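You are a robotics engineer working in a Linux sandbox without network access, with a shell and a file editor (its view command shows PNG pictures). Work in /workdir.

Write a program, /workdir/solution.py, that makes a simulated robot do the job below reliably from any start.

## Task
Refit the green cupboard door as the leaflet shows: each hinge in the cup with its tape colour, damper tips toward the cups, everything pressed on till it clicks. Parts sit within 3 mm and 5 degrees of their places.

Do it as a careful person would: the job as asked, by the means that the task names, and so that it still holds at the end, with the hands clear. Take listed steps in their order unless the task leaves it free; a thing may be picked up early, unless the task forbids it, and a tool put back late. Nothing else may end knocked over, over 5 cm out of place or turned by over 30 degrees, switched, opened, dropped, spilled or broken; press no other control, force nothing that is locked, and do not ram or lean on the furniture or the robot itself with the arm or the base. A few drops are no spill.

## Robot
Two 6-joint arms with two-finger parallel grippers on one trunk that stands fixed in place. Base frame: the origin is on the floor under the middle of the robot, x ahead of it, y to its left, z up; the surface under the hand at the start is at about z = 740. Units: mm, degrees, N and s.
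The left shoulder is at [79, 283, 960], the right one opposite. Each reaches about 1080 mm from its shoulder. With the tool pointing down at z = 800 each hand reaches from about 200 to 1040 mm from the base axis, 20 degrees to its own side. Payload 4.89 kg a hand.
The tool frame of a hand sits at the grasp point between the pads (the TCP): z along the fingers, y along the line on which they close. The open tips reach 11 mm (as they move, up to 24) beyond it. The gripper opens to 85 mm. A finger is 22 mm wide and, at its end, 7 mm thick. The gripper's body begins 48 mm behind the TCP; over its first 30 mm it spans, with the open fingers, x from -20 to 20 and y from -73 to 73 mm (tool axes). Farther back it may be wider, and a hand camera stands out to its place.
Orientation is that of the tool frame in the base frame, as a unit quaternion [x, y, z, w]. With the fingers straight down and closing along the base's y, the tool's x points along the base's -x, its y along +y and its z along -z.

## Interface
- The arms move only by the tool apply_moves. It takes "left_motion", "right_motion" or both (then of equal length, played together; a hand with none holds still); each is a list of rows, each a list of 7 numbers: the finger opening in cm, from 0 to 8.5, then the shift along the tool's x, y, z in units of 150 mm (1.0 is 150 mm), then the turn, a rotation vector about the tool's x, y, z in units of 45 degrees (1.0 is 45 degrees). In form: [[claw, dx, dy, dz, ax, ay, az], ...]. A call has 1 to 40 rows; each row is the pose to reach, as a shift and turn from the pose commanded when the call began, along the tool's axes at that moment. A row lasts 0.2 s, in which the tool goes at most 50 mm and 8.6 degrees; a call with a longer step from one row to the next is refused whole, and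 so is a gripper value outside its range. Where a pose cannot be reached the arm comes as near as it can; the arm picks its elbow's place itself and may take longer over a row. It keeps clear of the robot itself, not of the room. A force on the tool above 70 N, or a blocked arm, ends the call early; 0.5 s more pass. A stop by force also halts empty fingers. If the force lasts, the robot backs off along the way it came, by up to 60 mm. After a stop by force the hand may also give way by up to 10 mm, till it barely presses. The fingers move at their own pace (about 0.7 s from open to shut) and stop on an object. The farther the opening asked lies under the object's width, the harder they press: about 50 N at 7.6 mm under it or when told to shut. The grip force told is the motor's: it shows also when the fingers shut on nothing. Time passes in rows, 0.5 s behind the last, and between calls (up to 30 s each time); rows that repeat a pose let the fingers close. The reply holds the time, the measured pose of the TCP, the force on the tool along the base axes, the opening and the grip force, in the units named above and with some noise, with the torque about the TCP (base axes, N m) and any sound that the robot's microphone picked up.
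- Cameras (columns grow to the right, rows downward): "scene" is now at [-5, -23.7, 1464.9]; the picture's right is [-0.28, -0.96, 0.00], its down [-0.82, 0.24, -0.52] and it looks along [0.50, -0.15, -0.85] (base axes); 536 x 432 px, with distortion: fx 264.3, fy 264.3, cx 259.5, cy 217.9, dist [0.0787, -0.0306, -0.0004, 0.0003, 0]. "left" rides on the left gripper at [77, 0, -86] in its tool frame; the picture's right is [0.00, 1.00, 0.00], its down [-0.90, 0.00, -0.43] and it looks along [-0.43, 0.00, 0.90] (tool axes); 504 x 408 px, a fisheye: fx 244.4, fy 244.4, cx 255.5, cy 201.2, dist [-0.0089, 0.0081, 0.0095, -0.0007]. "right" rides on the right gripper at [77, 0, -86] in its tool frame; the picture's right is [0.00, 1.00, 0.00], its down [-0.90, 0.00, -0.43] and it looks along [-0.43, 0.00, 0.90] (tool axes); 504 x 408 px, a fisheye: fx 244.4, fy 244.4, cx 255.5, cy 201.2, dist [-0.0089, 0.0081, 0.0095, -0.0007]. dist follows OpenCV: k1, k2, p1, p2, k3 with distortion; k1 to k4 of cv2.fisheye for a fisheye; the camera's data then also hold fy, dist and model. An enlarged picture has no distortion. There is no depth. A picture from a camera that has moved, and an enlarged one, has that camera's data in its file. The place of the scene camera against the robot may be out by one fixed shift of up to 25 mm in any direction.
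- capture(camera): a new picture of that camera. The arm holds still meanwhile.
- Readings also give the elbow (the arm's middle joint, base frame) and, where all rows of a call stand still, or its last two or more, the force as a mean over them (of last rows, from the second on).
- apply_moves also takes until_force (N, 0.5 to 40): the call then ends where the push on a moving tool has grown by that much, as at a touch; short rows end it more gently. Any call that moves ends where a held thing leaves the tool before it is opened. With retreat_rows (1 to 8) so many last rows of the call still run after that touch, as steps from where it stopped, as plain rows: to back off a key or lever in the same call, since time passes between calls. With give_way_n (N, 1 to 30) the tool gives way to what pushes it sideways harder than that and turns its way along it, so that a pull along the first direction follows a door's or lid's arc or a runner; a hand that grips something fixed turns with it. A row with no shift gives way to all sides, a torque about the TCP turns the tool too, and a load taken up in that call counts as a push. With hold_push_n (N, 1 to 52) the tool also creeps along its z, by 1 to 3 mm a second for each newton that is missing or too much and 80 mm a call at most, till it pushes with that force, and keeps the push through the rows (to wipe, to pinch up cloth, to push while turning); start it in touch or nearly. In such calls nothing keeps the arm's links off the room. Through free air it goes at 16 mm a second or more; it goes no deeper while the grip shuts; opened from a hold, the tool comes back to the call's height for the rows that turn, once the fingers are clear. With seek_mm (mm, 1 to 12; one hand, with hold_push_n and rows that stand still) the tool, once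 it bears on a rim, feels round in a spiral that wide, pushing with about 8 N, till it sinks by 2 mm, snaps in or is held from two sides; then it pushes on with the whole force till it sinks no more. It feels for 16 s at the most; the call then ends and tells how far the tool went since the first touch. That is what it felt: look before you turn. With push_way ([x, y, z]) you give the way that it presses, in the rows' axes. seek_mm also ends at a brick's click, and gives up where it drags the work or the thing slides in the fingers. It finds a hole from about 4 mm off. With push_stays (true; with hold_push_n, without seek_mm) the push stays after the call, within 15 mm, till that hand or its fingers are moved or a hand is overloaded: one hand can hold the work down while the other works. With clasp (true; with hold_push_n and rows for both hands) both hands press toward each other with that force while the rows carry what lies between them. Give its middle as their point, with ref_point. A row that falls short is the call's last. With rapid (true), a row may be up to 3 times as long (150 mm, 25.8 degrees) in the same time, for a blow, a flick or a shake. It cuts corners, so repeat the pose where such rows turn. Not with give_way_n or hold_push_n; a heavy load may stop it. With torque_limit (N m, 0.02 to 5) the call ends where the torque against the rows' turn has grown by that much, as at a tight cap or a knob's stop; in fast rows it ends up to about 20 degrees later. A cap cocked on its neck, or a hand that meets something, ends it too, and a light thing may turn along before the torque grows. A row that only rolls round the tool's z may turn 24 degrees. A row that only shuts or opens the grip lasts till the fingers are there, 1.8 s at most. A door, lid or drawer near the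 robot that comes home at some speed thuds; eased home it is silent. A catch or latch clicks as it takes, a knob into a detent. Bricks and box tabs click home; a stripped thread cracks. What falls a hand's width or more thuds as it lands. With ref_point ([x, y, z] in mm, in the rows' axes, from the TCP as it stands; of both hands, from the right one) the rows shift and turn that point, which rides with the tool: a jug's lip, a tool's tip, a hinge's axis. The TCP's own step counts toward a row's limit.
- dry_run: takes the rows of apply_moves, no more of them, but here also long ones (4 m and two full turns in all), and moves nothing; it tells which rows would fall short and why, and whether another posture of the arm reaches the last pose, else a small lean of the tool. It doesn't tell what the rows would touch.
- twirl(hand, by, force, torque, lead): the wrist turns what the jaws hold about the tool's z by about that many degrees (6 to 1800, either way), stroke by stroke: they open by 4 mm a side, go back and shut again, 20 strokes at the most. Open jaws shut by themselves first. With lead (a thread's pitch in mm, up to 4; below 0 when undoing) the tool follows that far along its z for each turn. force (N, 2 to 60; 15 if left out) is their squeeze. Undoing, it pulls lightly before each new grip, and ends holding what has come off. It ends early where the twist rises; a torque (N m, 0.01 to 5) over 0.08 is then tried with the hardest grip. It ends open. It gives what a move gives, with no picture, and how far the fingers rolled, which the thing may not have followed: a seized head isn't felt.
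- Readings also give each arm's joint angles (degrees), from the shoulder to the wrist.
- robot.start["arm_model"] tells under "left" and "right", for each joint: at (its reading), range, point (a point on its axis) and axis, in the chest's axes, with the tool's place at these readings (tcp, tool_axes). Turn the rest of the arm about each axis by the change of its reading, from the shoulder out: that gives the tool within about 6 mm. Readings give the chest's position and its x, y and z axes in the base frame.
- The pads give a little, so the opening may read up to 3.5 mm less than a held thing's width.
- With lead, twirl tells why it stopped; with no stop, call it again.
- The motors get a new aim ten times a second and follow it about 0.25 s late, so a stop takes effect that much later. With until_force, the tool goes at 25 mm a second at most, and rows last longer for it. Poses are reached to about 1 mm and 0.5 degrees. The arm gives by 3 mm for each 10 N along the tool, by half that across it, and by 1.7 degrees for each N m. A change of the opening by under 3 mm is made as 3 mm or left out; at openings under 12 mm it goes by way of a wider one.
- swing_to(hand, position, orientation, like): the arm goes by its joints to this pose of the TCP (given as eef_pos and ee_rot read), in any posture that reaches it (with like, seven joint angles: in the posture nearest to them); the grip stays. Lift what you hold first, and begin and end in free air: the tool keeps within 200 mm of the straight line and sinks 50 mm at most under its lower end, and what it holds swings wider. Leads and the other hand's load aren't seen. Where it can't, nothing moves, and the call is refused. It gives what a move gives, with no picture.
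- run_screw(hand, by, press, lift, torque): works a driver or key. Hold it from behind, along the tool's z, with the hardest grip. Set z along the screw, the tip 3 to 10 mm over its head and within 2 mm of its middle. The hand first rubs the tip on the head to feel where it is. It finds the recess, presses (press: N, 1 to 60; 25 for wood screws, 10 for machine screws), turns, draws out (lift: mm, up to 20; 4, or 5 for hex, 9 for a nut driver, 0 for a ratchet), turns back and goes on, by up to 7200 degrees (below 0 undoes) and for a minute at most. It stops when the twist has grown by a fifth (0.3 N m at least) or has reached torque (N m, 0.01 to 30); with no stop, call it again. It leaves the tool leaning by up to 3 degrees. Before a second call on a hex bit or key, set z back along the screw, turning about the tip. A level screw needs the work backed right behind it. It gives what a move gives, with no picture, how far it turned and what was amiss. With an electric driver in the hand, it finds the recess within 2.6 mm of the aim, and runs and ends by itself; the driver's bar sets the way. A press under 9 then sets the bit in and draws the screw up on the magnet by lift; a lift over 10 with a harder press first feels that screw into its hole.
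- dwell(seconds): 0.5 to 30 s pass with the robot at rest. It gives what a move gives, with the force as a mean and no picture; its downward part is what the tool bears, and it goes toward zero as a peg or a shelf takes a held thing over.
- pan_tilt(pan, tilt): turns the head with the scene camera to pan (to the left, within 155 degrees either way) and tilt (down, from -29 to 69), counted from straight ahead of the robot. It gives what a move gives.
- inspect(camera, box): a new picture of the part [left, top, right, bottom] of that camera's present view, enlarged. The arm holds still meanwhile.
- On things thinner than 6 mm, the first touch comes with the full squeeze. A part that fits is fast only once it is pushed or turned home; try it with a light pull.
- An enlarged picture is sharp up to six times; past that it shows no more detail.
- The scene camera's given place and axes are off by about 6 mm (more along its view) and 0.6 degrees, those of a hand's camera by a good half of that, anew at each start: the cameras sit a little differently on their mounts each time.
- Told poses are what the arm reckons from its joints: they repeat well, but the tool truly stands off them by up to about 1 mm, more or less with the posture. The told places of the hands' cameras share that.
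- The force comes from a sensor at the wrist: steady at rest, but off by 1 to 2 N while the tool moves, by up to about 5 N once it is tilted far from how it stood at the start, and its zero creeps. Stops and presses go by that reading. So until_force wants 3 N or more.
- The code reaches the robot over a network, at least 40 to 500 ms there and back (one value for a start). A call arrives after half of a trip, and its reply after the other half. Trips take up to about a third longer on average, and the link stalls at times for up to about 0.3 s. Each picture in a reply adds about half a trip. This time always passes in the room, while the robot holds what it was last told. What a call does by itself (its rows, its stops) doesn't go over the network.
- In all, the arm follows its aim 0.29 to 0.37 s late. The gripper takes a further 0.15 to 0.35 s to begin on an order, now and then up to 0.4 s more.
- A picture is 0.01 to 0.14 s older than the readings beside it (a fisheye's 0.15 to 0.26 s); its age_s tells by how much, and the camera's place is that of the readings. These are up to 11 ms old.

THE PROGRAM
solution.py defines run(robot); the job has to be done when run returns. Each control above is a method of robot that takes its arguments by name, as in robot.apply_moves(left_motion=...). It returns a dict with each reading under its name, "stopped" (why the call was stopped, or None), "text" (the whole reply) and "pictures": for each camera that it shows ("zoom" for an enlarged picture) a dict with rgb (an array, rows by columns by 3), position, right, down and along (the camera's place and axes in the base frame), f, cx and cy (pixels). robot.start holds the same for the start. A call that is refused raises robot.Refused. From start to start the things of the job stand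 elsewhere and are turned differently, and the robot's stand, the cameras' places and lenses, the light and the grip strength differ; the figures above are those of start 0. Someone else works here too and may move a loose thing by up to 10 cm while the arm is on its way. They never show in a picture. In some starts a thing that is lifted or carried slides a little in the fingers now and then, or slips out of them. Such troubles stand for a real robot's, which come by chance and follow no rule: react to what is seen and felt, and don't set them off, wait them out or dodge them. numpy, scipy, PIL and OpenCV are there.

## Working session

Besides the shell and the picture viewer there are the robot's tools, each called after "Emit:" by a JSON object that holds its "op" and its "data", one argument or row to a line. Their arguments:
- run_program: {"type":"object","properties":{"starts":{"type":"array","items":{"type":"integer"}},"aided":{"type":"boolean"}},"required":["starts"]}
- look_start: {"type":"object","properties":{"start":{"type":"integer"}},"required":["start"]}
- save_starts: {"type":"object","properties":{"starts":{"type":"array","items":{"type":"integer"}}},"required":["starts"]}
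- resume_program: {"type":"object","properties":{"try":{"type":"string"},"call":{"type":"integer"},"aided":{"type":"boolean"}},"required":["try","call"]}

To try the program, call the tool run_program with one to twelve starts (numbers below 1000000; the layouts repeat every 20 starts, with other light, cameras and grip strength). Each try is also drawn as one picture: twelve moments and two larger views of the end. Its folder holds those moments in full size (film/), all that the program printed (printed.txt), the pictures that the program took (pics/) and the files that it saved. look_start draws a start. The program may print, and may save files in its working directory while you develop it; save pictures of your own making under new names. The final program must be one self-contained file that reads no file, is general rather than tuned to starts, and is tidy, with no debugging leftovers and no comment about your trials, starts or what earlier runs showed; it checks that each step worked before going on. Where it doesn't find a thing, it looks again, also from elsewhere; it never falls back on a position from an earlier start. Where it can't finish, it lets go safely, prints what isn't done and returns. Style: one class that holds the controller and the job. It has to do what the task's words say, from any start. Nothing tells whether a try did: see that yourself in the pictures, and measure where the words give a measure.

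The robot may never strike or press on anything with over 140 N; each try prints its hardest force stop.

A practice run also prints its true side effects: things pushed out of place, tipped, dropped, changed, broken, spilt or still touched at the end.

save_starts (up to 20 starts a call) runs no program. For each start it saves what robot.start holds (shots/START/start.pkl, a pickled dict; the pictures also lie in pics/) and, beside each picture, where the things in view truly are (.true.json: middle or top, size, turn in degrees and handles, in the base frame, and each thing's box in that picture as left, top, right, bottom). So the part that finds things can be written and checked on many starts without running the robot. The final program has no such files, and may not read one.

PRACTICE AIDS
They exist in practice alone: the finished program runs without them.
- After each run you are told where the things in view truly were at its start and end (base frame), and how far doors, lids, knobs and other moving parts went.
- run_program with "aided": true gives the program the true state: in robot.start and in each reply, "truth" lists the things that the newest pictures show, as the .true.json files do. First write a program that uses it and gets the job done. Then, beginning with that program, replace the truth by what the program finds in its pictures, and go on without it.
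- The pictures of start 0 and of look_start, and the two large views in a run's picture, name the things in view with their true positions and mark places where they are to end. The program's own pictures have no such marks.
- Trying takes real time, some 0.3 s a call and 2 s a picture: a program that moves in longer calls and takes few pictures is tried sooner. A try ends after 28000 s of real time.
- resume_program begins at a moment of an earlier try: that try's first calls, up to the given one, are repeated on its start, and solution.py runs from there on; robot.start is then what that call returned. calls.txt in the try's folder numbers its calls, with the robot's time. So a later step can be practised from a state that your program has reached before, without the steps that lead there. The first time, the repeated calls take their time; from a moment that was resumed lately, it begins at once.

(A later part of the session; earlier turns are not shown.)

```bash
cd /workdir && cat dev/g5.py
```

```text
# ---------------------------------------------------------------- the controller

TABLE_HEIGHT = 740.0
OTHER = dict(zip(HANDS, HANDS[::-1]))
PARKED = {hand: shift(335, 290 * side, 1470) @ DOWN for hand, side in zip(HANDS, SIDES)}
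AREA_CORNER, AREA_EXTENT = np.array([-230.0, -560, 0]), np.array([560.0, 1040])
STAND_OFF, LIFT, HOVER, RELEASE = 38.0, 10.0, 18.0, 8.0


class Trouble(Exception):
    """A step did not go as planned; the text says how."""


class Hopeless(Exception):
    """The job cannot be finished; the text says why."""


class DoorFitter:
    """Finds the door and its fittings with the hand cameras and presses them on in the leaflet's order."""

    def __init__(self, robot):
        self.robot, self.reply = robot, robot.start
        self.lenses = robot.start["pictures"]
        self.arms = {hand: arm_geometry(robot.start, hand) for hand in HANDS}
        self.bias = {hand: np.eye(4) for hand in HANDS}
        self.lens_error = {hand: np.eye(4) for hand in HANDS}
        self.mounts = {hand: inverse(self.tool(hand)) @ camera_pose(self.lenses[hand]) for hand in HANDS}
        self.opening = dict.fromkeys(HANDS, FULL_OPENING)
        self.grey = {}
        self.door = self.jig = self.table = self.held = self.grip = self.active = self.entry = None
        self.floor = TABLE_HEIGHT
        self.boards, self.leaflets, self.parts, self.lost, self.tapes = [], [], [], [], {}
        self.clicks = self.searches = 0
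        for body in KINDS:
            prepare_search(body)
        prepare_handling()

    def note(self, *words):
        pass

    # ------------------------------------------------------------ what is where

    def fixtures(self):
        return [(DOOR, self.door), (JIG, self.jig), *((BOARD, pose) for pose in self.boards)]

    def things(self, *but):
        parts = [(p.body, p.pose) for p in self.parts if p is not self.held and not any(p is q for q in but)]
        return self.fixtures() + [(LEAFLET, pose) for pose in self.leaflets] + parts

    def near(self, point, *but):
        """The things that may hide something at the point."""
        return [(body, pose) for body, pose in self.things(*but) if body is not LEAFLET and np.linalg.norm(
            np.maximum(np.abs(carry(inverse(pose), point) - body.centre) - body.size / 2, 0)) < 90]

    def obstacles(self, hand, *but):
        """Boxes round all that is known, the parked arm, and what lies beyond the area that was looked over."""
        top, things = self.floor + 270, []
        bounds = [((150, 2000), (-2000, 2000), (self.floor - 60, self.floor))]
        bounds += [((x - 75, x + 75), (y - 75, y + 75), (0, z + 80)) for x, y, z in (a.base for a in self.arms.values())]
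        if self.door is not None:
            x, y, _ = self.jig[:3, 3] + AREA_CORNER
            bounds += [((x + 120, 2000), (-2000, y - 60), (self.floor, top)),
                       ((x + AREA_EXTENT[0] + (120 if self.leaflets else -70), 2000), (-2000, 2000), (self.floor, top))]
            things = self.things(*but)
        arm, parked = self.arms[OTHER[hand]], PARKED[OTHER[hand]]
        frames, halves = boxes_of([(shape([box(*b, spacing=5000) for b in bounds]), np.eye(4)),
                                   (gripper_shape(FULL_OPENING), parked), *things])
        arm_frames, arm_halves = arm_boxes(arm, parked[None], solve_arm(arm, parked)[2])
        return np.concatenate([frames, arm_frames[0]]), np.concatenate([halves, arm_halves])

    def seat_of(self, body, side):
        if body is HINGE or body is BUFFER:
            return self.door @ shift(mirrored(CUP if body is HINGE else BUFFER_HOLE, side) + body.seat)
        return next(p.pose for p in self.parts if p.body is HINGE and p.side == side) @ shift(body.seat)

    # ------------------------------------------------------------ moving

    def tool(self, hand):
        rot = Rotation.from_quat(self.reply[hand + "_ee_rot"]).as_matrix()
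        return self.bias[hand] @ frame(rot, self.reply[hand + "_eef_pos"])

    def call(self, name, **arguments):
        reply = getattr(self.robot, name)(**arguments)
        self.clicks += bool(re.search(r"heard:.*(snap|click)", reply["text"]))
        return reply

    def rows(self, hand, poses):
        """The poses as rows for a call, with turns that run on smoothly past half a circle."""
        changes = np.array([untwist(inverse(self.tool(hand)) @ pose) for pose in poses])
        for before, now in zip(changes[:, 3:], changes[1:, 3:]):
            choices = now + 2 * np.pi * np.outer((0, -1, 1), unit(now))
            now[:] = min(choices, key=lambda choice: np.linalg.norm(choice - before))
        rows = np.column_stack([np.full(len(poses), self.opening[hand] / 10), changes[:, :3] / 150,
                                np.degrees(changes[:, 3:]) / 45])
        return {hand + "_motion": rows.round(5).tolist()}

    def play(self, hand, poses, rest=1, **options):
        """Leads the tool through the poses; tells why it stopped early, if it did."""
        poses = list(poses) + [poses[-1]] * rest
        while poses:
            count = next((k for k, p in enumerate(poses[:40]) if k and apart(self.tool(hand), p)[1] > 160), 40)
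            self.reply = self.call("apply_moves", **self.rows(hand, poses[:count]), **options)
            if self.reply["stopped"] or "out of reach" in self.reply["text"]:
                return self.reply["stopped"] or "out of reach"
            poses = poses[count:]
        return None

    def slide(self, hand, goal, step=8.0, rest=1, **options):
        return self.play(hand, line(self.tool(hand), goal, step), rest, **options)

    def withdraw(self, hand, goal):
        """Goes straight to a pose close by, also when the arm is still sprung from a push."""
        for _ in range(3):
            self.slide(hand, goal, 7, 3)
            if apart(self.tool(hand), goal)[0] < 3:
                break

    def set_opening(self, hand, opening):
        self.opening[hand] = float(np.clip(opening, 0, FULL_OPENING))
        self.play(hand, [self.tool(hand)], 5)

    def low_corners(self, arm, start, goal, opening, load, obstacles):
        """Closely spaced poses between start and goal that lift a load no higher than it has to go."""
        poses = np.array([start, *(glide(arm, start, goal, 13) or [goal])])
        rises, index = np.arange(0, 120, 5), np.arange(len(poses))
        gaps = np.array([room(arm, shift(0, 0, rise) @ poses, opening, obstacles, load)[0] for rise in rises])
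        needed = np.where(gaps < np.minimum(8, gaps.max(0)), rises[:, None] + 5, 0).max(0)
        needed[[0, -1]] = 0
        needed = (needed - 10 * np.maximum(np.abs(index[:, None] - index) - 1, 0)).max(1)
        return [shift(0, 0, rise) @ pose for rise, pose in zip(needed, poses)]

    def detours(self, arm, start, goal, opening, load, obstacles):
        """Corners to pass between start and goal, the lowest first, each with the room that is asked of that way."""
        if load:
            yield self.low_corners(arm, start, goal, opening, load, obstacles), 5
        top = max(start[2, 3], goal[2, 3])
        for ample in (10, 2):
            yield [], ample
            for lift, aside in itertools.product((0, 20, 45, 80, 140, 230), (0, 100, -100)):
                yield [shift(aside, 0, top + lift - end[2, 3]) @ end for end in (start, goal)], ample

    def ways(self, hand, start, goal, opening, load, obstacles):
        """Lists of tool poses from start to goal that keep clear of everything; a load goes at a gentle pace."""
        arm = self.arms[hand]
        ends, _ = room(arm, np.array([start, goal]), opening, obstacles, load)
        for corners, ample in self.detours(arm, start, goal, opening, load, obstacles):
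            corners = [start, *(p for p in corners if min(sum(apart(p, end)) for end in (start, goal)) > 1), goal]
            legs = [glide(arm, a, b, 18 if load else 35) for a, b in zip(corners, corners[1:])]
            if any(leg is None for leg in legs):
                continue
            poses = sum(legs, [])
            if np.abs(np.diff(solve_arm(arm, [start] + poses)[0], axis=0)).max() > 25:
                continue
            dense = np.array([p for a, b in zip([start] + poses, poses) for p in line(a, b, 9)])
            away = [np.linalg.norm(dense[:, :2, 3] - p[:2, 3], axis=1) + 20 * np.abs(dense - p)[:, :3, :3].max((1, 2))
                    for p in (start, goal)]
            needed = np.minimum(ample, np.min([end - 1.5 + 0.15 * a for end, a in zip(ends, away)], axis=0))
            if (room(arm, dense, opening, obstacles, load)[0] >= needed).all():
                yield poses

    def route(self, hand, start, goal, opening, part=None, beyond=()):
        """The first clear way that the arm can follow; a goal that has none is avoided from then on."""
        load = part and (part.body, part.in_hand)
        for poses in itertools.islice(self.ways(hand, start, goal, opening, load, self.obstacles(hand, part)), 6):
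            trial = [start, *poses[::len(poses) // 30 + 1], goal, *beyond]
            if "fall short" not in self.call("dry_run", **self.rows(hand, trial))["text"]:
                return poses
        self.arms[hand].barred.append(goal)
        raise Trouble(f"there is no clear way for the {hand} hand")

    def travel(self, hand, goal, opening=None):
        """Goes to a pose by a clear way and lets the arm settle."""
        if self.active not in (None, hand):
            self.park(self.active)
        self.active = hand
        opening = self.opening[hand] if opening is None else opening
        poses = self.route(hand, self.tool(hand), goal, max(opening, self.reply[hand + "_finger_gap"]), self.held)
        self.opening[hand] = opening
        stopped = self.play(hand, poses, rest=4)
        if stopped or apart(self.tool(hand), goal)[0] > 6:
            raise Trouble(f"the {hand} hand did not get there ({stopped})")

    def park(self, hand):
        self.active = hand
        self.travel(hand, PARKED[hand], FULL_OPENING)
        self.active = None

    def touch(self, hands, point, yaw, depth):
        """Lowers one hand's shut finger tips onto a point, going up to `depth` past it; returns the pose aimed at."""
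        poses = np.array([shift(point) @ turn(Z, yaw + more) @ DOWN @ shift(0, 0, -finger_reach(0))
                          for more in range(0, 360, 90)])
        costs = np.array([tightness(*room(self.arms[hand], shift(0, 0, 1.5) @ poses, 0, self.obstacles(hand), enough=3))
                          + [apart(self.tool(hand), p)[1] / 400 + 0.4 * (hand != self.active) for p in poses]
                          for hand in hands])
        if np.isinf(costs.min()):
            raise Trouble("there is no room for the finger tips")
        which, k = np.unravel_index(costs.argmin(), costs.shape)
        hand, pose = hands[which], poses[k]
        self.travel(hand, shift(0, 0, depth + 10) @ pose, 0)
        self.withdraw(hand, shift(0, 0, depth + 2) @ pose)
        if not self.slide(hand, shift(0, 0, -depth) @ pose, 1.5, 2, until_force=4):
            self.withdraw(hand, shift(0, 0, 30) @ pose)
            raise Trouble("the finger tips felt nothing")
        return pose

    # ------------------------------------------------------------ looking

    def aimed(self, hand, rot, point, distance):
        """The tool pose with that rotation from which the camera looks straight at the point."""
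        camera = rot @ self.mounts[hand]
        return shift(point - camera[:3, 3] - distance * camera[:3, 2]) @ rot

    def usable(self, hand, poses):
        """A cost for each pose to look from; infinite where it is out of reach or too tight."""
        gaps, margin = room(self.arms[hand], np.array(poses), FULL_OPENING, self.obstacles(hand), enough=20)
        return np.where((gaps > 12) & (margin > 3), np.maximum(0, 12 - margin) / 6, np.inf)

    def zoom(self, hand, point, half):
        """An enlarged picture that shows `half` mm to each side of a point."""
        lens, tool = self.lenses[hand], self.tool(hand)
        ahead = carry(inverse(tool @ self.mounts[hand] @ self.lens_error[hand]), point)
        size = np.array(lens["rgb"].shape[1::-1]) - 1
        reach = np.clip(lens["f"] * np.arctan(half / np.linalg.norm(ahead)), 24, 150)
        middle = np.clip(fisheye_pixel(lens, ahead), reach, size - reach)
        corners = [int(c) for c in (*(middle - reach), *(middle + reach))]
        picture = self.call("inspect", camera=hand, box=corners)["pictures"]["zoom"]
        view = view_of(picture, picture["rgb"])
        view.hand, view.pose = hand, self.bias[hand] @ view.told @ self.lens_error[hand]
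        view.screens = [(finger_shape(round(self.reply[hand + "_finger_gap"])), tool)]
        view.grey = self.grey.get(hand)
        return view

    def go_to_first(self, hand, poses, price=0.5):
        """Takes the open hand to the first of the poses that can be used, and tells whether there was one."""
        for _ in range(3):
            costs = self.usable(hand, poses) + price * np.arange(len(poses))
            if np.isinf(costs.min()):
                break
            with contextlib.suppress(Trouble):
                self.travel(hand, poses[int(costs.argmin())], FULL_OPENING)
                return True
        return False

    def find_door(self):
        for pan, tilt in ((-15, 58), (15, 58), (-45, 55), (45, 55), (0, 40)):
            self.robot.pan_tilt(pan=pan, tilt=tilt)
            picture = self.robot.capture(camera="scene")["pictures"]["scene"]
            self.door = self.jig = green_slab(picture, self.floor + DOOR_HEIGHT)
            if self.door is not None:
                return
        raise Trouble("the green door is not to be seen")

    def calibrate_hand(self, hand, side):
        """Looks at the door from several sides to learn how the hand's camera truly sits."""
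        def look(point, half, distance, yaw, pitch):
            point = carry(self.door, point)
            rots = [turn(Z, yaw + more) @ turn(Y, pitch - lean) @ DOWN for lean in (0, 12, 24) for more in (0, -25, 25)]
            if self.go_to_first(hand, [self.aimed(hand, r, point, distance) for r in rots]):
                return self.zoom(hand, point, half)
            return None

        first = not self.grey
        overview = look((0, 0, 0), 235, 380, 0, 10)
        if overview is None:
            raise Trouble("the door is out of reach")
        door = overview.door = locate_door(overview, self.door, 56, np.r_[-6:7, 174:187])
        if agreement(DOOR, door, [overview], 1.0)[0] < 0.4:
            raise Trouble("the door's cups are not to be seen")
        views, cup = [overview], mirrored(CUP, side)
        if first:
            self.door = self.jig = shift(door[:3, 3]) @ turn(Z, yaw_of(door))
        for stance in ((mirrored(BUFFER_HOLE, side) * 0.95, 50, 170, 0, 5), (cup, 50, 170, 90, 0), (cup, 50, 190, 0, 25),
                       (cup, 50, 130, 0, -8), (cup, 50, 170, -90, 0)):
            view = look(*stance)
            if view:
                view.door = locate_door(view, self.door, 21, [0])
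                if agreement(DOOR, view.door, [view], 0.4, [(JIG, view.door)])[0] > 0.5:
                    views.append(view)
        if len(views) < 4:
            raise Trouble("too few clear pictures of the door")
        aim = self.touch([hand], carry(self.door, (60, 40 * side, 0)), 0, 4 if not first else 14)
        felt = shift(0, 0, self.tool(hand)[2, 3] - aim[2, 3]) @ self.door
        self.withdraw(hand, shift(0, 0, 40) @ self.tool(hand))
        self.lens_error[hand], door = calibrate(views, felt)
        self.grey[hand] = grey_of([overview])
        if first:
            self.door = self.jig = door
            self.floor = door[2, 3] - DOOR_HEIGHT
            patches = np.array([carry(door, (35, 105 * s, 0)) for s in SIDES])
            overview.pose = overview.told @ self.lens_error[hand]
            self.tapes = dict(zip(SIDES, tint(sample(overview.smooth, pixels_of(overview, patches)[None])[0])))
        else:
            self.bias[hand] = shift(self.door[:3, 3] - door[:3, 3])
        self.note("calibrated", hand, len(views), untwist(self.lens_error[hand]) * np.repeat([1, 57.3], 3), door[:3, 3], yaw_of(door), self.grey[hand])

    def survey(self, jitter):
        """Pictures of the whole area, each piece of it from two sides."""
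        corner, views = self.jig[:3, 3] + AREA_CORNER + jitter, []
        places = corner[1] + np.linspace(20, AREA_EXTENT[1] - 40, 5)
        stations = [(row, k) for row in range(2) for k in range(5)[::1 - 2 * row]]
        for hand in sorted(HANDS, key=lambda h: h != self.active):
            for row, k in list(stations):
                eye = np.array([corner[0] + 140 + 200 * row, places[k], self.jig[2, 3] + 390])
                poses = [self.aimed(hand, turn(Y, -lean) @ DOWN, eye, 0) for lean in (0, 12, 24, 36)]
                if (eye[1] > -30) != (hand == "left") and not np.isinf(self.usable(OTHER[hand], poses).min()):
                    continue
                if not self.go_to_first(hand, poses, 1):
                    continue
                stations.remove((row, k))
                for j in {max(k - 1, 0), min(k, 3)}:
                    middle = (corner[0] + 140 + 280 * row, places[j:j + 2].mean(), self.floor)
                    views.append(self.zoom(hand, np.array(middle), 152))
        for view in views:
            view.edges = picture_edges(view)
        return views

    def find_furniture(self, views):
        """Finds the table's near corner, the boards and the leaflets."""
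        def find(body, outline, corner, extent, yaws, least):
            for view in views:
                sift_edges(view, self.fixtures() + [(LEAFLET, pose) for pose in self.leaflets], only_grey=False)
            height = outline[0, 2]
            score, pose = find_outline(outline, views, np.r_[self.jig[:2, 3] + corner, self.floor + height], extent, yaws)
            self.note("outline", score, pose[:3, 3] - self.jig[:3, 3], yaw_of(pose))
            return [refine(body, pose @ shift(0, 0, -height), views, (4, 3, 2, 1), trust=LYING_FLAT)] * int(score > least)

        self.boards, self.leaflets = [], []
        top = BOARD.edges[(BOARD.edges[:, 2] == 10) & (BOARD.owner == 0)][::3]
        for corner in ((-130, 170), (-130, -470)):
            self.boards += find(BOARD, top, corner, (320, 300), np.arange(-60, 60, 1.5), 0.2)
        foot = edge_rows(between((0, -210, 0), (0, 210, 0), 6), Y, Z, Z)
        self.leaflets += find(LEAFLET, foot, (180, -300), (170, 600), np.arange(-35, 35), 0.25)
        self.leaflets += find(LEAFLET, foot, (180, -850), (170, 330), np.arange(-35, 35), 0.12)
        rim = TABLE.edges[(TABLE.edges[:, 2] == 0) & (np.abs(TABLE.edges[:, :2]) < (450, 900)).all(1)][::2]
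        self.table = find(TABLE, rim, (-330, 330), (210, 200), np.arange(-3, 3.1, 0.5), 0.3)

    def sift(self, views, *more):
        for view in views:
            sift_edges(view, [*self.things(), *((TABLE, pose) for pose in self.table), *more])

    def floors_at(self, point):
        """The heights on which a part near the point may lie."""
        heights = {self.floor}
        for body, pose in self.things():
            outside = np.abs(carry(inverse(pose), point) - body.centre)[:2] - body.size[:2] / 2
            if body is DOOR and outside.max() < -20:
                heights.discard(self.floor)
            if body is not LEAFLET and body is not JIG and outside.max() < 15:
                heights.add(pose[2, 3] + 10 if body is BOARD else carry(pose, body.corners)[:, 2].max())
        return sorted(heights)

    def close_ups(self, point, half):
        for hand in self.hands_for(point):
            views = self.look_round(hand, point, half)
            if views:
                return views
        return []

    def look_round(self, hand, point, half):
        """Three pictures of a spot from sides as different as the room allows."""
        height = 50 + 1.15 * half
        outward = unit(np.cross(point - self.arms[hand].base, Z))
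        poses = np.array([shift(point) @ turn(outward, lean) @ turn(Z, yaw) @ DOWN @ shift(0, 0, -height)
                          for lean in (0, 15, -15, 30, -30) for yaw in range(0, 360, 15)])
        costs = self.usable(hand, poses) + np.repeat([0, 1.5, 1.5, 4, 4], 24)
        poses, costs = poses[np.isfinite(costs)], costs[np.isfinite(costs)]
        if len(poses) < 6:
            return None
        eyes = (poses @ self.mounts[hand])[:, :3, 3]
        probes, screens = point + 6 * np.array([X, -X, Y, -Y]), joined([(DOOR, self.door), *self.near(point)])
        hidden = np.array([ray_hits(screens, probes, eye).any(1).mean() for eye in eyes])
        spread = np.degrees(np.arccos(np.clip(unit(eyes - point) @ unit(eyes - point).T, -1, 1)))
        rolls = solve_arm(self.arms[hand], poses)[0][:, 5]
        costs = costs + np.abs(rolls) / 100 + 20 * hidden
        merit = (np.minimum(np.minimum(spread[:, :, None], spread[:, None]), spread[None])
                 - costs[:, None, None] - costs[:, None] - costs)
        chosen = sorted(np.unravel_index(merit.argmax(), merit.shape), key=lambda k: rolls[k])
        views = []
        for k in chosen[::-1 if self.reply[hand + "_joint angles"][6] > 0 else 1]:
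            if self.go_to_first(hand, poses[np.argsort(spread[k])]):
                views.append(self.zoom(hand, point, half))
                views[-1].edges = picture_edges(views[-1])
        return views if len(views) > 1 else None

    def hands_for(self, point):
        """Both hands, the one that is better placed for the point first."""
        border = max(self.jig[1, 3], -120) + {"left": -80, "right": 80, None: 0}[self.active]
        return HANDS if point[1] > border else HANDS[::-1]

    def examine(self, point, half, kinds):
        """Looks closely at a spot; a part that lies there is entered in the list and returned."""
        views = self.close_ups(point, half)
        if not views:
            self.note("examine NO VIEWS", point)
            return None
        self.boards = [refine(BOARD, pose, views, (2, 1, 0.6), self.near(point), (1, 1, 20, 100, 100, 3))
                       for pose in self.boards]
        self.sift(views)
        part = identify(point, kinds, views, self.near(point), self.floors_at(point), 0.3)
        self.note("examine", self.active, point, part and (part.body.name, part.share, part.worth, middle_of(part), angle_between(part.pose[:3, 2], Z)))
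        leniency = np.clip(self.searches - 1, 0, 3)
        if (not part or part.share < 0.55 - 0.03 * leniency or part.worth < 14 - 2.5 * leniency
                or lowest_point(part.body, part.pose) < self.floor - 2.5):
            return None
        part.side, part.tried, part.tape = None, [], None
        if part.body is HINGE:
            spots = [pixels_of(v, carry(part.pose, [(x, 0, 19.5) for x in (91, 95, 99)])) for v in views]
            part.tape = np.median([tint(sample(v.smooth, s[None])[0]) for v, s in zip(views, spots)], axis=(0, 1))
        self.parts.append(part)
        return part

    def missing(self):
        return [body for body in KINDS if sum(p.body is body for p in self.parts) < 2]

    def explained(self, spot, parts):
        return any((np.abs(carry(inverse(p.pose), spot) - p.body.centre) < p.body.size / 2 + 7).all() for p in parts)

    def pursue(self, views, corner, extent):
        """Examines the spots in an area where the pictures show something that is not in the list."""
        self.sift(views)
        spots = [s for s in loose_spots(views, np.r_[corner[:2], self.floor + 12], extent)
                 if all((carry(inverse(pose), s)[:2] * [1, -1] > 0).all() for pose in self.table)]
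        hints, count = [], 2 * len(KINDS) - len(self.parts)
        for spot in spots[:40]:
            shown = [v for v in views if in_picture(v, pixels_of(v, spot), 15)]
            wanted = [b for b in self.missing() if b is not HINGE or sum(h.body is b for h in hints + self.parts) < 2]
            if shown and wanted and not self.explained(spot, hints + self.parts):
                hint = identify(spot, wanted, shown, self.near(spot), self.floors_at(spot), 0.5)
                self.note("hint", spot, hint and (hint.body.name, hint.share, hint.worth))
                if hint and hint.worth > (40 if hint.body is HINGE else 4):
                    hints.append(hint)
                    self.sift(shown, *((h.body, h.pose) for h in hints))
            if sum(h.worth > 14 for h in hints) > count:
                break
        hints.sort(key=lambda h: -h.worth)
        hints[:count] = sorted(hints[:count], key=lambda h: (self.hands_for(middle_of(h))[0] != self.active, middle_of(h)[0]))
        places = [(middle_of(h), h.body.size.max() / 2 + 20) for h in hints]
        for point, half in places + [(s, 45) for s in spots[:3 + count] if not self.explained(s, hints)]:
            if self.missing() and not self.explained(point, self.parts):
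                self.examine(point, max(half, 40), [b for b in KINDS if b is not HINGE or half > 60])

    def search_area(self):
        """Looks over the whole area, from other standpoints each time."""
        views = self.survey(np.array([25, 45, 0]) * (0, 1, -1)[self.searches % 3])
        self.searches += 1
        self.find_furniture(views)
        self.pursue(views, self.jig[:3, 3] + AREA_CORNER, AREA_EXTENT)

    def search_near(self, part):
        """Looks for a part where it last was, and then round that place."""
        point = middle_of(part)
        point[2] = min(point[2], max(self.floors_at(point)) + 12)
        if not self.examine(point, part.body.size.max() / 2 + 25, [part.body]):
            self.pursue(self.close_ups(point, 150), point - 135, (270, 270))
```

```bash
cd /workdir && cat dev/g3.py dev/dbg.py dev/off.py dev/o
```

```text
# ---------------------------------------------------------------- finding things

BINS, NEUTRAL, TEMPLATE_POINTS = 8, 0.38, 60


def tint(rgb):
    rgb = np.asarray(rgb, np.float32) + 12
    return rgb / rgb.mean(-1, keepdims=True)


def is_coloured(view, pixels):
    return np.linalg.norm(tint(sample(view.smooth, pixels[None])[0]) - view.grey, axis=1) > 0.2


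def pixels_of(view, points):
    return project(view, carry(inverse(view.pose), points))


def on_level(view, pixels, height):
    """Where the rays through the pixels meet a level plane."""
    rays = np.column_stack([(pixels - view.centre) / view.f, np.ones(len(pixels))]) @ view.pose[:3, :3].T
    return view.pose[:3, 3] + rays * ((height - view.pose[2, 3]) / np.minimum(rays[:, 2:], -0.05))


def picture_edges(view):
    """Pixels, directions and strengths of the edges in a picture."""
    image = view.smooth.astype(np.float32)
    slopes = np.stack([cv2.Sobel(image, cv2.CV_32F, k, 1 - k) for k in (1, 0)], -1)
    channel = (slopes ** 2).sum(-1).argmax(-1)
    slope = np.take_along_axis(slopes, channel[..., None, None], 2)[:, :, 0] / (image.mean(2)[..., None] + 45) / 5
    contrast = np.linalg.norm(slope, axis=2)
    least = max(0.018, 3.5 * np.median(contrast))
    across, down = np.moveaxis((slope * 4000).astype(np.int16), 2, 0).copy()
    rows, columns = np.nonzero(cv2.Canny(across, down, 4000 * least, 7000 * least, L2gradient=True))
    contrast = contrast[rows, columns]
    return (np.column_stack([columns, rows]).astype(float), unit(slope[rows, columns, ::-1] * [1, -1]),
            contrast ** 2 / (contrast ** 2 + 0.025 ** 2))


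def sift_edges(view, things, only_grey=True):
    """Keeps the edges that no known thing accounts for, and marks where the view is blind."""
    pixels, tangent, strength = view.edges
    blind, known = np.zeros((2, *view.rgb.shape[:2]), np.uint8)
    for body, pose in [*things, *view.screens]:
        to_camera = inverse(view.pose) @ pose
        corners = carry(to_camera, body.corners).reshape(-1, 8, 3)
        scale = view.f / max(np.linalg.norm(corners, axis=2).min(), 60)
        width = int(2.6 * scale + 1)
        if any(body is b for b in (DOOR, JIG, BOARD, TABLE)):
            index, points, _ = visible_edges(body, inverse(to_camera)[:3, 3])
            ends = points[:, None] + np.array([-2.4, 2.4])[:, None] * body.edges[index, None, 3:6]
            cv2.polylines(known, np.int32(project(view, carry(to_camera, ends)).clip(-9e3, 9e3)), False, 1, width)
            continue
        for solid in corners[corners[:, :, 2].max(1) > 1]:
            hull = cv2.convexHull(np.int32(project(view, solid).clip(-2e4, 2e4)))
            cv2.fillConvexPoly(blind, hull, 1)
            cv2.polylines(blind, [hull], True, 1, width)
    at = tuple(pixels.T[::-1].astype(int))
    keep = blind[at] == 0
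    if only_grey and len(pixels):
        normal = 3 * tangent[:, ::-1] * [1, -1]
        keep &= ~(is_coloured(view, pixels + normal) & is_coloured(view, pixels - normal))
    view.loose, view.shared = keep & (known[at] == 0), keep & (known[at] > 0)
    view.known, view.blind = known, blind


def level_grid(corner, size, cell):
    steps = np.stack(np.meshgrid(np.arange(size[0]), np.arange(size[1]), [0], indexing="ij"), -1)[:, :, 0]
    return corner + cell * steps


def direction_bins(tangent):
    return np.rint(np.arctan2(tangent[..., 1], tangent[..., 0]) * BINS / np.pi).astype(int) % BINS


def edge_map(view, corner, size, cell):
    """Edge strength by direction on a level grid, and which of its cells the view shows."""
    pixels, tangent, strength = view.edges
    points = on_level(view, pixels, corner[2])
    bins = direction_bins(on_level(view, pixels + tangent, corner[2]) - points)
    cells = np.rint((points - corner)[:, :2] / cell).astype(int)
    keep = ((cells >= 0) & (cells < size)).all(1)
    strength = strength * view.loose + NEUTRAL * view.shared
    out = np.zeros((BINS, *size), np.float32)
    np.maximum.at(out, (bins[keep], *cells[keep].T), strength[keep])
    grid = pixels_of(view, level_grid(corner, size, cell))
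    return out, in_picture(view, grid, 2) & (sample(view.blind, grid) == 0)


def spread(strength):
    strength = np.maximum(strength, 0.65 * np.maximum(np.roll(strength, 1, 0), np.roll(strength, -1, 0)))
    return np.maximum(strength, 0.7 * ndimage.maximum_filter(strength, (1, 3, 3)))


def find_outline(outline, views, corner, extent, yaws, cell=4.0):
    """The best pose, within an area, of an outline (edge samples) that lies flat at the corner's height."""
    rim = int(np.linalg.norm(outline[:, :2], axis=1).max() / cell) + 2
    size = (np.asarray(extent) / cell).astype(int)
    maps = [edge_map(v, corner - [rim * cell, rim * cell, 0], size + 2 * rim, cell) for v in views]
    support = sum((spread(strength) - NEUTRAL) * seen for strength, seen in maps)
    support /= np.maximum(sum(seen.astype(np.float32) for _, seen in maps), 1)
    best = -np.inf, None
    for yaw in yaws:
        rot = turn(Z, yaw)
        cells = np.rint(carry(rot, outline[:, :3])[:, :2] / cell).astype(int) + rim
        score = sum(support[k, i:i + size[0], j:j + size[1]]
                    for k, (i, j) in zip(direction_bins(carry(rot, outline[:, 3:6])), cells)) / len(outline)
        if score.max() > best[0]:
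            best = score.max(), shift(corner + cell * np.r_[np.unravel_index(score.argmax(), size), 0]) @ rot
    return best


def loose_spots(views, corner, extent, cell=4.0):
    """Places where edges of several directions crowd that nothing accounts for, the strongest first."""
    size = (np.asarray(extent) / cell).astype(int)
    angles = 2j * np.pi * np.arange(BINS) / BINS
    total, count = np.zeros((2, *size))
    for view in views:
        strength, seen = edge_map(view, corner, size, cell)
        strength = ndimage.gaussian_filter(strength * (strength > NEUTRAL + 0.01), (0, 8 / cell, 8 / cell))
        total += seen * np.sqrt(np.maximum(strength.sum(0) - np.abs(np.tensordot(np.exp(angles), strength, 1)), 0))
        count += seen
    crowd = (total / np.maximum(count, 1.3)) ** 2
    peaks = np.argwhere((crowd == ndimage.maximum_filter(crowd, 7)) & (crowd > 0.06))
    return [corner + cell * np.r_[p, 0] for p in peaks[np.argsort(-crowd[tuple(peaks.T)])]]


def sphere(count):
    height = 1 - (2 * np.arange(count) + 1) / count
    angle = np.arange(count) * np.pi * (3 - np.sqrt(5))
    radius = np.sqrt(1 - height ** 2)
    return np.column_stack([radius * np.cos(angle), radius * np.sin(angle), height])


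def tipped(a, b):
    """The least rotation that takes the direction a to b."""
    axis = np.cross(a, b)
    return turn(unit(axis) if np.linalg.norm(axis) > 1e-6 else unit(np.cross(a, [0.6, 0.8, 0])), angle_between(a, b))


def prepare_search(body):
    """Lists the ways in which a part can lie, and its outline from every side."""
    ups = np.vstack([np.eye(3), -np.eye(3), sphere(130)])
    if body.turns == 0:
        ups = np.array([turn(Y, a)[:3, 2] for a in range(0, 181, 15)])
    elif body.turns == 2:
        ups = ups[ups[:, 0] + 0.01 * ups[:, 1] >= 0]
    ups = ups[np.abs(ups) @ (body.size > 65) < 0.5]
    body.cell = float(np.clip(body.size.max() / 30, 1.5, 3.5))
    yaws = np.linspace(0, 360, int(np.pi * np.linalg.norm(body.size[:2]) / body.cell / 2.2), endpoint=False)
    body.lies = np.array([(turn(Z, yaw) @ tipped(up, Z))[:3, :3] for up in ups for yaw in yaws])
    body.sights, body.outlines, body.lengths = sphere(200), [], []
    for sight in body.sights:
        index, points, _ = visible_edges(body, body.centre + 300 * sight)
        length = np.cumsum(np.linalg.norm(np.cross(body.edges[index, 3:6], sight), axis=1))
        chosen = np.searchsorted(length, length[-1] * (np.arange(TEMPLATE_POINTS) + 0.5) / TEMPLATE_POINTS)
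        body.outlines.append(np.stack([points[chosen] - body.centre, body.edges[index[chosen], 3:6]]))
        body.lengths.append(length[-1])
    body.outlines, body.lengths = np.array(body.outlines), np.array(body.lengths)


def template_scores(body, view, centre, steps):
    """The support for each way the part can lie, at each cell of a level window round the centre."""
    rim = int(0.75 * np.linalg.norm(body.size) / body.cell) + 1
    width, reach = 2 * steps + 1, rim + steps
    strength, seen = edge_map(view, centre - reach * body.cell * (X + Y), (2 * reach + 1,) * 2, body.cell)
    support = np.where(seen, np.rint(4 * spread(strength)), 1).astype(np.uint8)
    windows = np.lib.stride_tricks.sliding_window_view(support, (width, width), (1, 2)).reshape(-1, width ** 2)
    eye = view.pose[:3, 3] - centre
    sight = np.argmax(eye @ body.lies @ body.sights.T, axis=1)
    points, tangent = np.moveaxis(body.outlines[sight] @ body.lies.transpose(0, 2, 1)[:, None], 1, 0)
    flat, ahead = (eye + (p - eye) * eye[2] / (eye[2] - p[..., 2:]) for p in (points, points + tangent))
    cells = np.clip(np.rint(flat[..., :2] / body.cell).astype(int) + rim, 0, 2 * rim)
    rows = np.ravel_multi_index((direction_bins(ahead - flat), cells[..., 0], cells[..., 1]),
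                                (BINS, 2 * rim + 1, 2 * rim + 1))
    scores = np.zeros((len(rows), width ** 2), np.uint8)
    for column in rows.T:
        scores += windows[column]
    return scores.reshape(-1, width, width), body.lengths[sight]


def same_pose(body, a, b, distance, angle):
    if np.linalg.norm(carry(a, body.centre) - carry(b, body.centre)) > distance:
        return False
    if body.turns == 0:
        return angle_between(a[:3, 2], b[:3, 2]) < angle
    return any(apart(a @ turn(Z, 180 * k), b)[1] < angle for k in range(body.turns))


def guess_poses(body, views, spot, radius, floors, count):
    """The likeliest poses of a part whose middle is near the spot and that lies on one of the floors."""
    centre = np.r_[spot[:2], np.mean(floors) + 12]
    steps = int((radius + 7) / body.cell) + 1
    maps = [template_scores(body, v, centre, steps) for v in views]
    worth = lambda scores, lengths: (scores / (4.0 * TEMPLATE_POINTS) - NEUTRAL) * lengths
    hope = sum(worth(scores.max((1, 2)), lengths) for scores, lengths in maps)
    cells, found = np.arange(-steps, steps + 1), []
    for k in np.argsort(-hope)[:120]:
        depth = -((body.corners - body.centre) @ body.lies[k, 2]).min()
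        rises = np.arange(min(floors) - 3, max(floors) + 2, 3.0) + depth - centre[2]
        total = 0
        for view, (scores, lengths) in zip(views, maps):
            eye = view.pose[:3, 3] - centre
            i, j = (np.clip(np.rint(e + (cells - e) * eye[2] / (eye[2] - rises[:, None])).astype(int) + steps,
                            0, 2 * steps) for e in eye[:2] / body.cell)
            total = total + worth(scores[k][i[:, :, None], j[:, None]], lengths[k])
        level, i, j = np.unravel_index(total.argmax(), total.shape)
        middle = centre + [cells[i] * body.cell, cells[j] * body.cell, rises[level]]
        found.append((total.max() / len(views), frame(body.lies[k], middle) @ shift(-body.centre)))
    best = []
    for score, pose in sorted(found, key=lambda f: -f[0]):
        if len(best) < count and not any(same_pose(body, pose, other, 6, 22) for _, other in best):
            best.append((score, pose))
    return best


def coloured_share(body, pose, views):
    """How much of what the views show within the body's outline is coloured, as wood is."""
    corners = carry(pose, body.corners).reshape(-1, 8, 3)
    bulky = body.halves.prod(1) > 0.2 * body.halves.prod(1).max()
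    inside = (0.6 * corners + 0.4 * corners.mean(1, keepdims=True))[bulky].reshape(-1, 3)
    return float(np.mean([is_coloured(v, pixels_of(v, inside)).mean() for v in views]))


def judge(body, pose, views, others, tolerance):
    """A sighting: the share of the body's edges that are there, and how much edge length that explains."""
    share, count = agreement(body, pose, views, tolerance, others, 0.5)
    if body is not HINGE:
        share -= 0.5 * max(0.0, coloured_share(body, pose, views) - 0.4)
    return Record(body=body, pose=pose, share=share, worth=(share - NEUTRAL) * count / len(views))


def lowest_point(body, pose):
    edges = body.edges[body.edges[:, 13] == 0]
    return float((carry(pose, edges[:, :3])[:, 2] - edges[:, 12]).min())


def polish(sighting, views, others, floors, tolerance):
    """Shakes a fitted pose a few times in case a better fit lies close by, and tries it flat on a floor."""
    body, dice = sighting.body, np.random.default_rng(0)
    reaches = (3 * tolerance + 0.8, 3 * tolerance, 2 * tolerance, 1.5 * tolerance)
    lever = np.hypot(np.roll(body.size, 1), np.roll(body.size, 2)) / 2
    merit = lambda s: s.share - 0.03 * max(0, min(floors) - 1 - lowest_point(body, s.pose))
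    for _ in range(6):
        shake = twist(dice.normal(size=6) * np.r_[0.8, 0.8, 1.2, 1.8 / lever])
        pose = sighting.pose @ shift(body.centre) @ shake @ shift(-body.centre)
        rival = judge(body, refine(body, pose, views, reaches, others, NEARBY), views, others, tolerance)
        sighting = max(sighting, rival, key=merit)
    up = sighting.pose[2, :3]
    face = np.sign(up) * (np.abs(up) == np.abs(up).max())
    if angle_between(up, face) < 22 and body is not HINGE and body is not BUFFER:
        pose = sighting.pose @ shift(body.centre) @ tipped(face, up) @ shift(-body.centre)
        pose = shift(min(np.array(floors) - lowest_point(body, pose), key=abs) * Z) @ pose
        trust = np.r_[np.where(face, 1, 0.25), np.where(face, 0.06, 100)]
        level = judge(body, refine(body, pose, views, reaches, others, trust), views, others, tolerance)
        if level.share > merit(sighting) - 0.05:
            return level
    return sighting


def identify(spot, kinds, views, others, floors, tolerance):
    """The part that best accounts for the edges at a spot."""
    guesses = [(score, body, pose) for body in kinds
               for score, pose in guess_poses(body, views, spot, body.size.max() / 2, floors, 5)]
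    guesses.sort(key=lambda g: -g[0])
    sightings = []
    for score, body, pose in guesses[:12]:
        if score > max(6, 0.5 * guesses[0][0]):
            pose = refine(body, pose, views, (1.3 * body.cell, body.cell, 1.3, 1.0, 1.7 * tolerance), others, NEARBY)
            sightings.append(judge(body, pose, views, others, tolerance))
    sightings.sort(key=lambda s: -s.worth)
    leaders = [s for k, s in enumerate(sightings) if s.worth > 0.4 * sightings[0].worth
               and not any(t.body is s.body and same_pose(s.body, s.pose, t.pose, 5, 25) for t in sightings[:k])]
    return max((polish(s, views, others, floors, tolerance) for s in leaders[:3]), key=lambda s: s.worth, default=None)


# ---------------------------------------------------------------- cameras

def camera_pose(picture):
    axes = np.column_stack([picture["right"], picture["down"], picture["along"]])
    return frame(Rotation.from_matrix(axes).as_matrix(), picture["position"])


def view_of(picture, rgb):
    return Record(rgb=rgb, smooth=cv2.GaussianBlur(rgb, (0, 0), 0.8), f=picture["f"], screens=[],
                  centre=np.array([picture["cx"], picture["cy"]]), told=camera_pose(picture),
                  pose=camera_pose(picture))


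def fisheye_pixel(lens, point):
    angle = np.radians(angle_between(point, Z))
    bent = angle * (1 + sum(k * angle ** (2 * n + 2) for n, k in enumerate(lens["dist"])))
    return np.array([lens["cx"], lens["cy"]]) + lens["f"] * bent * unit(point[:2])


def grey_of(views):
    """The tint that grey things have in these pictures."""
    tints = np.concatenate([tint(v.rgb[::6, ::6]).reshape(-1, 3) for v in views])
    grey = np.ones(3)
    for share in (50, 40, 30):
        off = np.linalg.norm(tints - grey, axis=1)
        grey = np.median(tints[off <= np.percentile(off, share)], axis=0)
    return grey


def green_slab(picture, height):
    """The pose of the door-sized green patch in a picture of the head camera, if there is one."""
    matrix = np.array([[picture["f"], 0, picture["cx"]], [0, picture.get("fy", picture["f"]), picture["cy"]], [0, 0, 1]])
    view = view_of(picture, cv2.undistort(picture["rgb"], matrix, np.asarray(picture.get("dist", np.zeros(5)))))
    colour = tint(view.smooth) / grey_of([view])
    green = (colour[..., 1] - np.maximum(colour[..., 0], colour[..., 2]) > 0.07).astype(np.uint8)
    count, labels = cv2.connectedComponents(cv2.morphologyEx(green, cv2.MORPH_OPEN, np.ones((3, 3))))
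    for label in np.argsort(-np.bincount(labels.ravel())[1:])[:4] + 1:
        points = on_level(view, np.argwhere(labels == label)[:, ::-1].astype(float), height)
        corners = cv2.boxPoints(cv2.minAreaRect(points[:, :2].astype(np.float32)))
        short, long = sorted((corners[1] - corners[0], corners[2] - corners[1]), key=np.linalg.norm)
        if abs(np.linalg.norm(short) - 225) < 40 and abs(np.linalg.norm(long) - 360) < 45:
            short = short * np.sign(short @ corners.mean(0))
            return shift(*corners.mean(0), height) @ turn(Z, np.degrees(np.arctan2(short[1], short[0])))
    return None


def locate_door(view, guess, radius, yaws):
    """Finds the door in one picture, within a radius of the guess."""
    view.edges = picture_edges(view)
    sift_edges(view, [], only_grey=False)
    outline = DOOR.edges[DOOR.edges[:, 2] == 0]
    _, pose = find_outline(outline, [view], guess[:3, 3] - radius * (X + Y), (2 * radius, 2 * radius),
                           yaw_of(guess) + np.asarray(yaws), radius / 14)
    return refine(DOOR, pose, [view], (radius / 7, radius / 10, 1.5, 1, 1), [(JIG, pose)],
                  (0.02, 0.02, 0.02, 0.3, 0.3, 0.1))


def calibrate(views, door):
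    """How the camera sits off its told place, and where the door lies at its known height, from its edges."""
    error = np.eye(4)
    stiffness = np.diag(np.array([0.05] * 3 + [20] * 3 + [0.01, 0.01, 1e3, 1e4, 1e4, 1]) ** 2)
    for reach in (None, None, 2, 1.2, 0.8, 0.6):
        matches = [match_edges(v, DOOR, inverse(v.told @ error) @ door if reach else inverse(v.pose) @ v.door,
                               reach or 1.0, [(JIG, np.eye(4))]) for v in views]
        matches = [m for m in matches if m]

        def residuals(step):
            return np.concatenate([misses(m, inverse(m.view.told @ error @ twist(step[:6])) @ door @ twist(step[6:]))
                                   for m in matches])

        step, _ = robust_step(residuals, 12, np.concatenate([m.weight for m in matches]),
                              reach / 3 if reach else 4, (stiffness, np.zeros(12)))
        error, door = error @ twist(step[:6]), door @ twist(step[6:])
    return error, shift(door[:3, 3]) @ turn(Z, yaw_of(door))


import pickle, time, traceback
np.set_printoptions(precision=2, suppress=True, linewidth=200)
class Spy:
    def __init__(s, robot):
        s._r=robot; s.start=robot.start; s.Refused=robot.Refused; s.n=0; s.log=open('log.txt','w'); s.t0=time.time()
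    def __getattr__(s, name):
        f=getattr(s._r,name)
        def call(**kw):
            try: r=f(**kw)
            except s.Refused as e:
                print('   REFUSED',name,e,file=s.log,flush=True); raise
            s.n+=1
            if name=='dry_run':
                if 'short' in r['text']: print('#%d dry'%s.n,len(list(kw.values())[0]),r['text'][:130],file=s.log,flush=True)
            elif name!='inspect' and name!='capture':
                h='left' if 'left_motion' in kw or kw.get('hand')=='left' else 'right'
                opts={k:v for k,v in kw.items() if 'motion' not in k and k!='push_way'}
                m=kw.get(h+'_motion')
                extra=[l for l in r['text'].split('\n') if not l.startswith(('left_','right_','time_s','chest','head pan','left joints allow','right joints allow','stopped in row'))]
                print('#%d t%.0f %s %s rows%s w%s'%(s.n,r['time_s'],name[:5],h[0],m and len(m),m and round(m[-1][0]*10)),opts or '',np.array(r[h+'_eef_pos']),'F',np.array(r[h+'_ft_force']),'gap',r[h+'_finger_gap'],r[h+'_grasp_force'],(r['stopped'] or '').replace('the force on the tool changed by as much as was asked; the commanded pose now lies on the row\'s line, as far along as the tool got','TOUCH'),' / '.join(extra)[:200],file=s.log,flush=True)
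            return r
        return call
def fmt(w):
    if isinstance(w,(float,np.floating)): return '%.2f'%w
    if isinstance(w,(tuple,list)): return '('+' '.join(map(fmt,w))+')'
    return str(w)
class Dev(DoorFitter):
    def plan(s,part,goals,final,askew=False):
        p=super().plan(part,goals,final,askew)
        if p.cost<np.inf: p.ptilt=tilts(part.pose@p.pick)
        return p
    def advance(s,body,side):
        while s.lost: s.search_near(s.lost.pop())
        s.dump(f'state{s.robot.n}.pkl',False); s.note('STATE',s.robot.n)
        return super().advance(body,side)
    def note(s,*w): print('  >',*map(fmt,w),'[%ds]'%(time.time()-s.robot.t0),file=s.robot.log,flush=True)
    def zoom(s,hand,point,half):
        v=super().zoom(hand,point,half)
        s.__dict__.setdefault('shots',{})[s.robot.n]=dict(hand=hand,pose=v.pose,told=v.told,tool=s.tool(hand),grey=v.grey,point=point,half=half,gap=s.reply[hand+'_finger_gap'])
        print('#%d zoom'%s.robot.n,np.array(point),round(half),file=s.robot.log,flush=True)
        return v
    def dump(s,name='state.pkl',shots=True):
        d={k:v for k,v in vars(s).items() if k not in('robot','lenses','reply','parts','held','lost','grip')}
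        d['parts']=[{**vars(p),'body':p.body.name} for p in s.parts]
        d['tools']={h:s.tool(h) for h in HANDS}; d['held']=[i for i,p in enumerate(s.parts) if p is s.held]; d['n']=s.robot.n
        if not shots: d.pop('shots',None)
        pickle.dump(d,open(name,'wb'))
    def restore(s,path):
        d=pickle.load(open(path,'rb')); body={b.name:b for b in KINDS}
        d['parts']=[Record(**{**p,'body':body[p['body']]}) for p in d['parts']]
        d['held']=d['parts'][d['held'][0]] if d['held'] else None
        d.pop('shots',None); d.pop('n'); d.pop('arms'); d.pop('lost',None); vars(s).update(d)
def show_plan(p):
    if p.cost==np.inf: return 'none'
    return 'up%.0f '%angle_between(p.goal[:3,2],Z)+'cost %.2f %s w%.0f open%.0f tilt %.0f/%.0f tip %s'%(p.cost,p.hand[0],p.family.width,p.opening,p.ptilt,tilts(p.goal@p.grasp),carry(p.grasp,(0,0,finger_reach(p.family.width))).round(1))
def resumed(robot,run,name='state.pkl'):
    import json
    old=pickle.load(open('/workdir/shots/0/start.pkl','rb'))
    class R:
        Refused=robot.Refused
        def __getattr__(s,n): return getattr(robot,n)
    r=R(); r.start={**old,**robot.start,'pictures':old['pictures']}
    e=Dev(Spy(r)); e.restore(f'/workdir/runs/{run}/{name}')
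    first=sorted(__import__('glob').glob('/workdir/runs/*_'+run.split('_')[1]+'/pics/000_left.json'))[0]
    e.lenses={h:{**json.load(open(first.replace('left',h))),'rgb':old['pictures'][h]['rgb']} for h in HANDS}
    return e
# offline access to a run made with the Dev class
import pickle,glob,sys,json,time,os
sys.path.insert(0,'/workdir/dev')
from mont import mont
np.set_printoptions(precision=2,suppress=True,linewidth=170)
BODY={b.name:b for b in KINDS}
def rundir(r):
    return r if '/' in str(r) else sorted(glob.glob(f'/workdir/runs/*{r}'))[-1]
def load_run(r,name='state.pkl'):
    r=rundir(r); d=pickle.load(open(f'{r}/{name}','rb'))
    files=sorted(glob.glob(f'{r}/pics/*_zoom.png'),key=lambda f:int(f.split('/')[-1].split('_')[0]))
    shots=d.get("shots",{}); order=sorted(shots); files=files[len(files)-len(order):] if order else files
    def view(n):
        f=files[order.index(n)]; m=shots[n]; j=json.load(open(f[:-3]+'json'))
        v=view_of(j,cv2.imread(f)[:,:,::-1].copy()); v.hand=m['hand']; v.pose=m['pose']; v.grey=m['grey']; v.tool=m['tool']
        v.screens=[(finger_shape(round(m['gap'])),m['tool'])]; v.point=m['point']; v.half=m['half']; v.file=f
        return v
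    return Record(d=d,view=view,shots=shots,dir=r)
def draw(v,items,scale=1.0,gain=True):
    im=v.rgb[:,:,::-1].copy()
    if gain: im=(255*(im/255.)**0.7).astype(np.uint8)
    im=cv2.resize(im,None,fx=scale,fy=scale,interpolation=cv2.INTER_CUBIC)
    for body,pose in items:
        T=inverse(v.pose)@pose
        i,p,soft=visible_edges(body,inverse(T)[:3,3])
        for q,s in zip((project(v,carry(T,p))+.5)*scale-.5,soft):
            if abs(q).max()<5000: cv2.circle(im,(int(q[0]*16),int(q[1]*16)),16,(0,255,255) if s else (0,0,255),-1,cv2.LINE_AA,4)
    return im
def deg(T): return untwist(T)*[1,1,1,57.296,57.296,57.296]
def fitter_of(R):
    if not hasattr(HINGE,'lies'):
        for b in KINDS: prepare_search(b)
        prepare_handling()
    class Off(DoorFitter):
        def plan(s,part,goals,final,askew=False):
            p=super().plan(part,goals,final,askew)
            if p.cost<np.inf: p.ptilt=tilts(part.pose@p.pick)
            return p
    e=Off.__new__(Off); vars(e).update(R.d); e.lost=[]; e.note=lambda *a:None
    for a in e.arms.values(): vars(a).setdefault('barred',[])
    e.parts=[Record(**{**p,'body':BODY[p['body']]}) for p in R.d['parts']]
    e.held=e.parts[R.d['held'][0]] if R.d['held'] else None
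    return e
def examinations(R):
    out=[];z=[]
    for l in open(R.dir+'/log.txt'):
        if ' zoom' in l: z.append(int(l[1:].split()[0]))
        if '> examine' in l: out.append((z[-3:],l.strip()))
    return out
def show_plan(p):
    if p.cost==np.inf: return 'none'
    return 'up%.0f '%angle_between(p.goal[:3,2],Z)+'cost %.2f %s w%.0f open%.0f tilt %.0f/%.0f tip %s'%(p.cost,p.hand[0],p.family.width,p.opening,getattr(p,'ptilt',-1),tilts(p.goal@p.grasp),carry(p.grasp,(0,0,finger_reach(p.family.width))).round(1))
#!/bin/bash
# run a snippet (stdin) with the solution code and offline tools
cd /workdir; cat dev/g[0-9].py dev/off.py - > /tmp/o_$$.py; OMP_NUM_THREADS=1 python3 /tmp/o_$$.py "$@"; rm /tmp/o_$$.py
```

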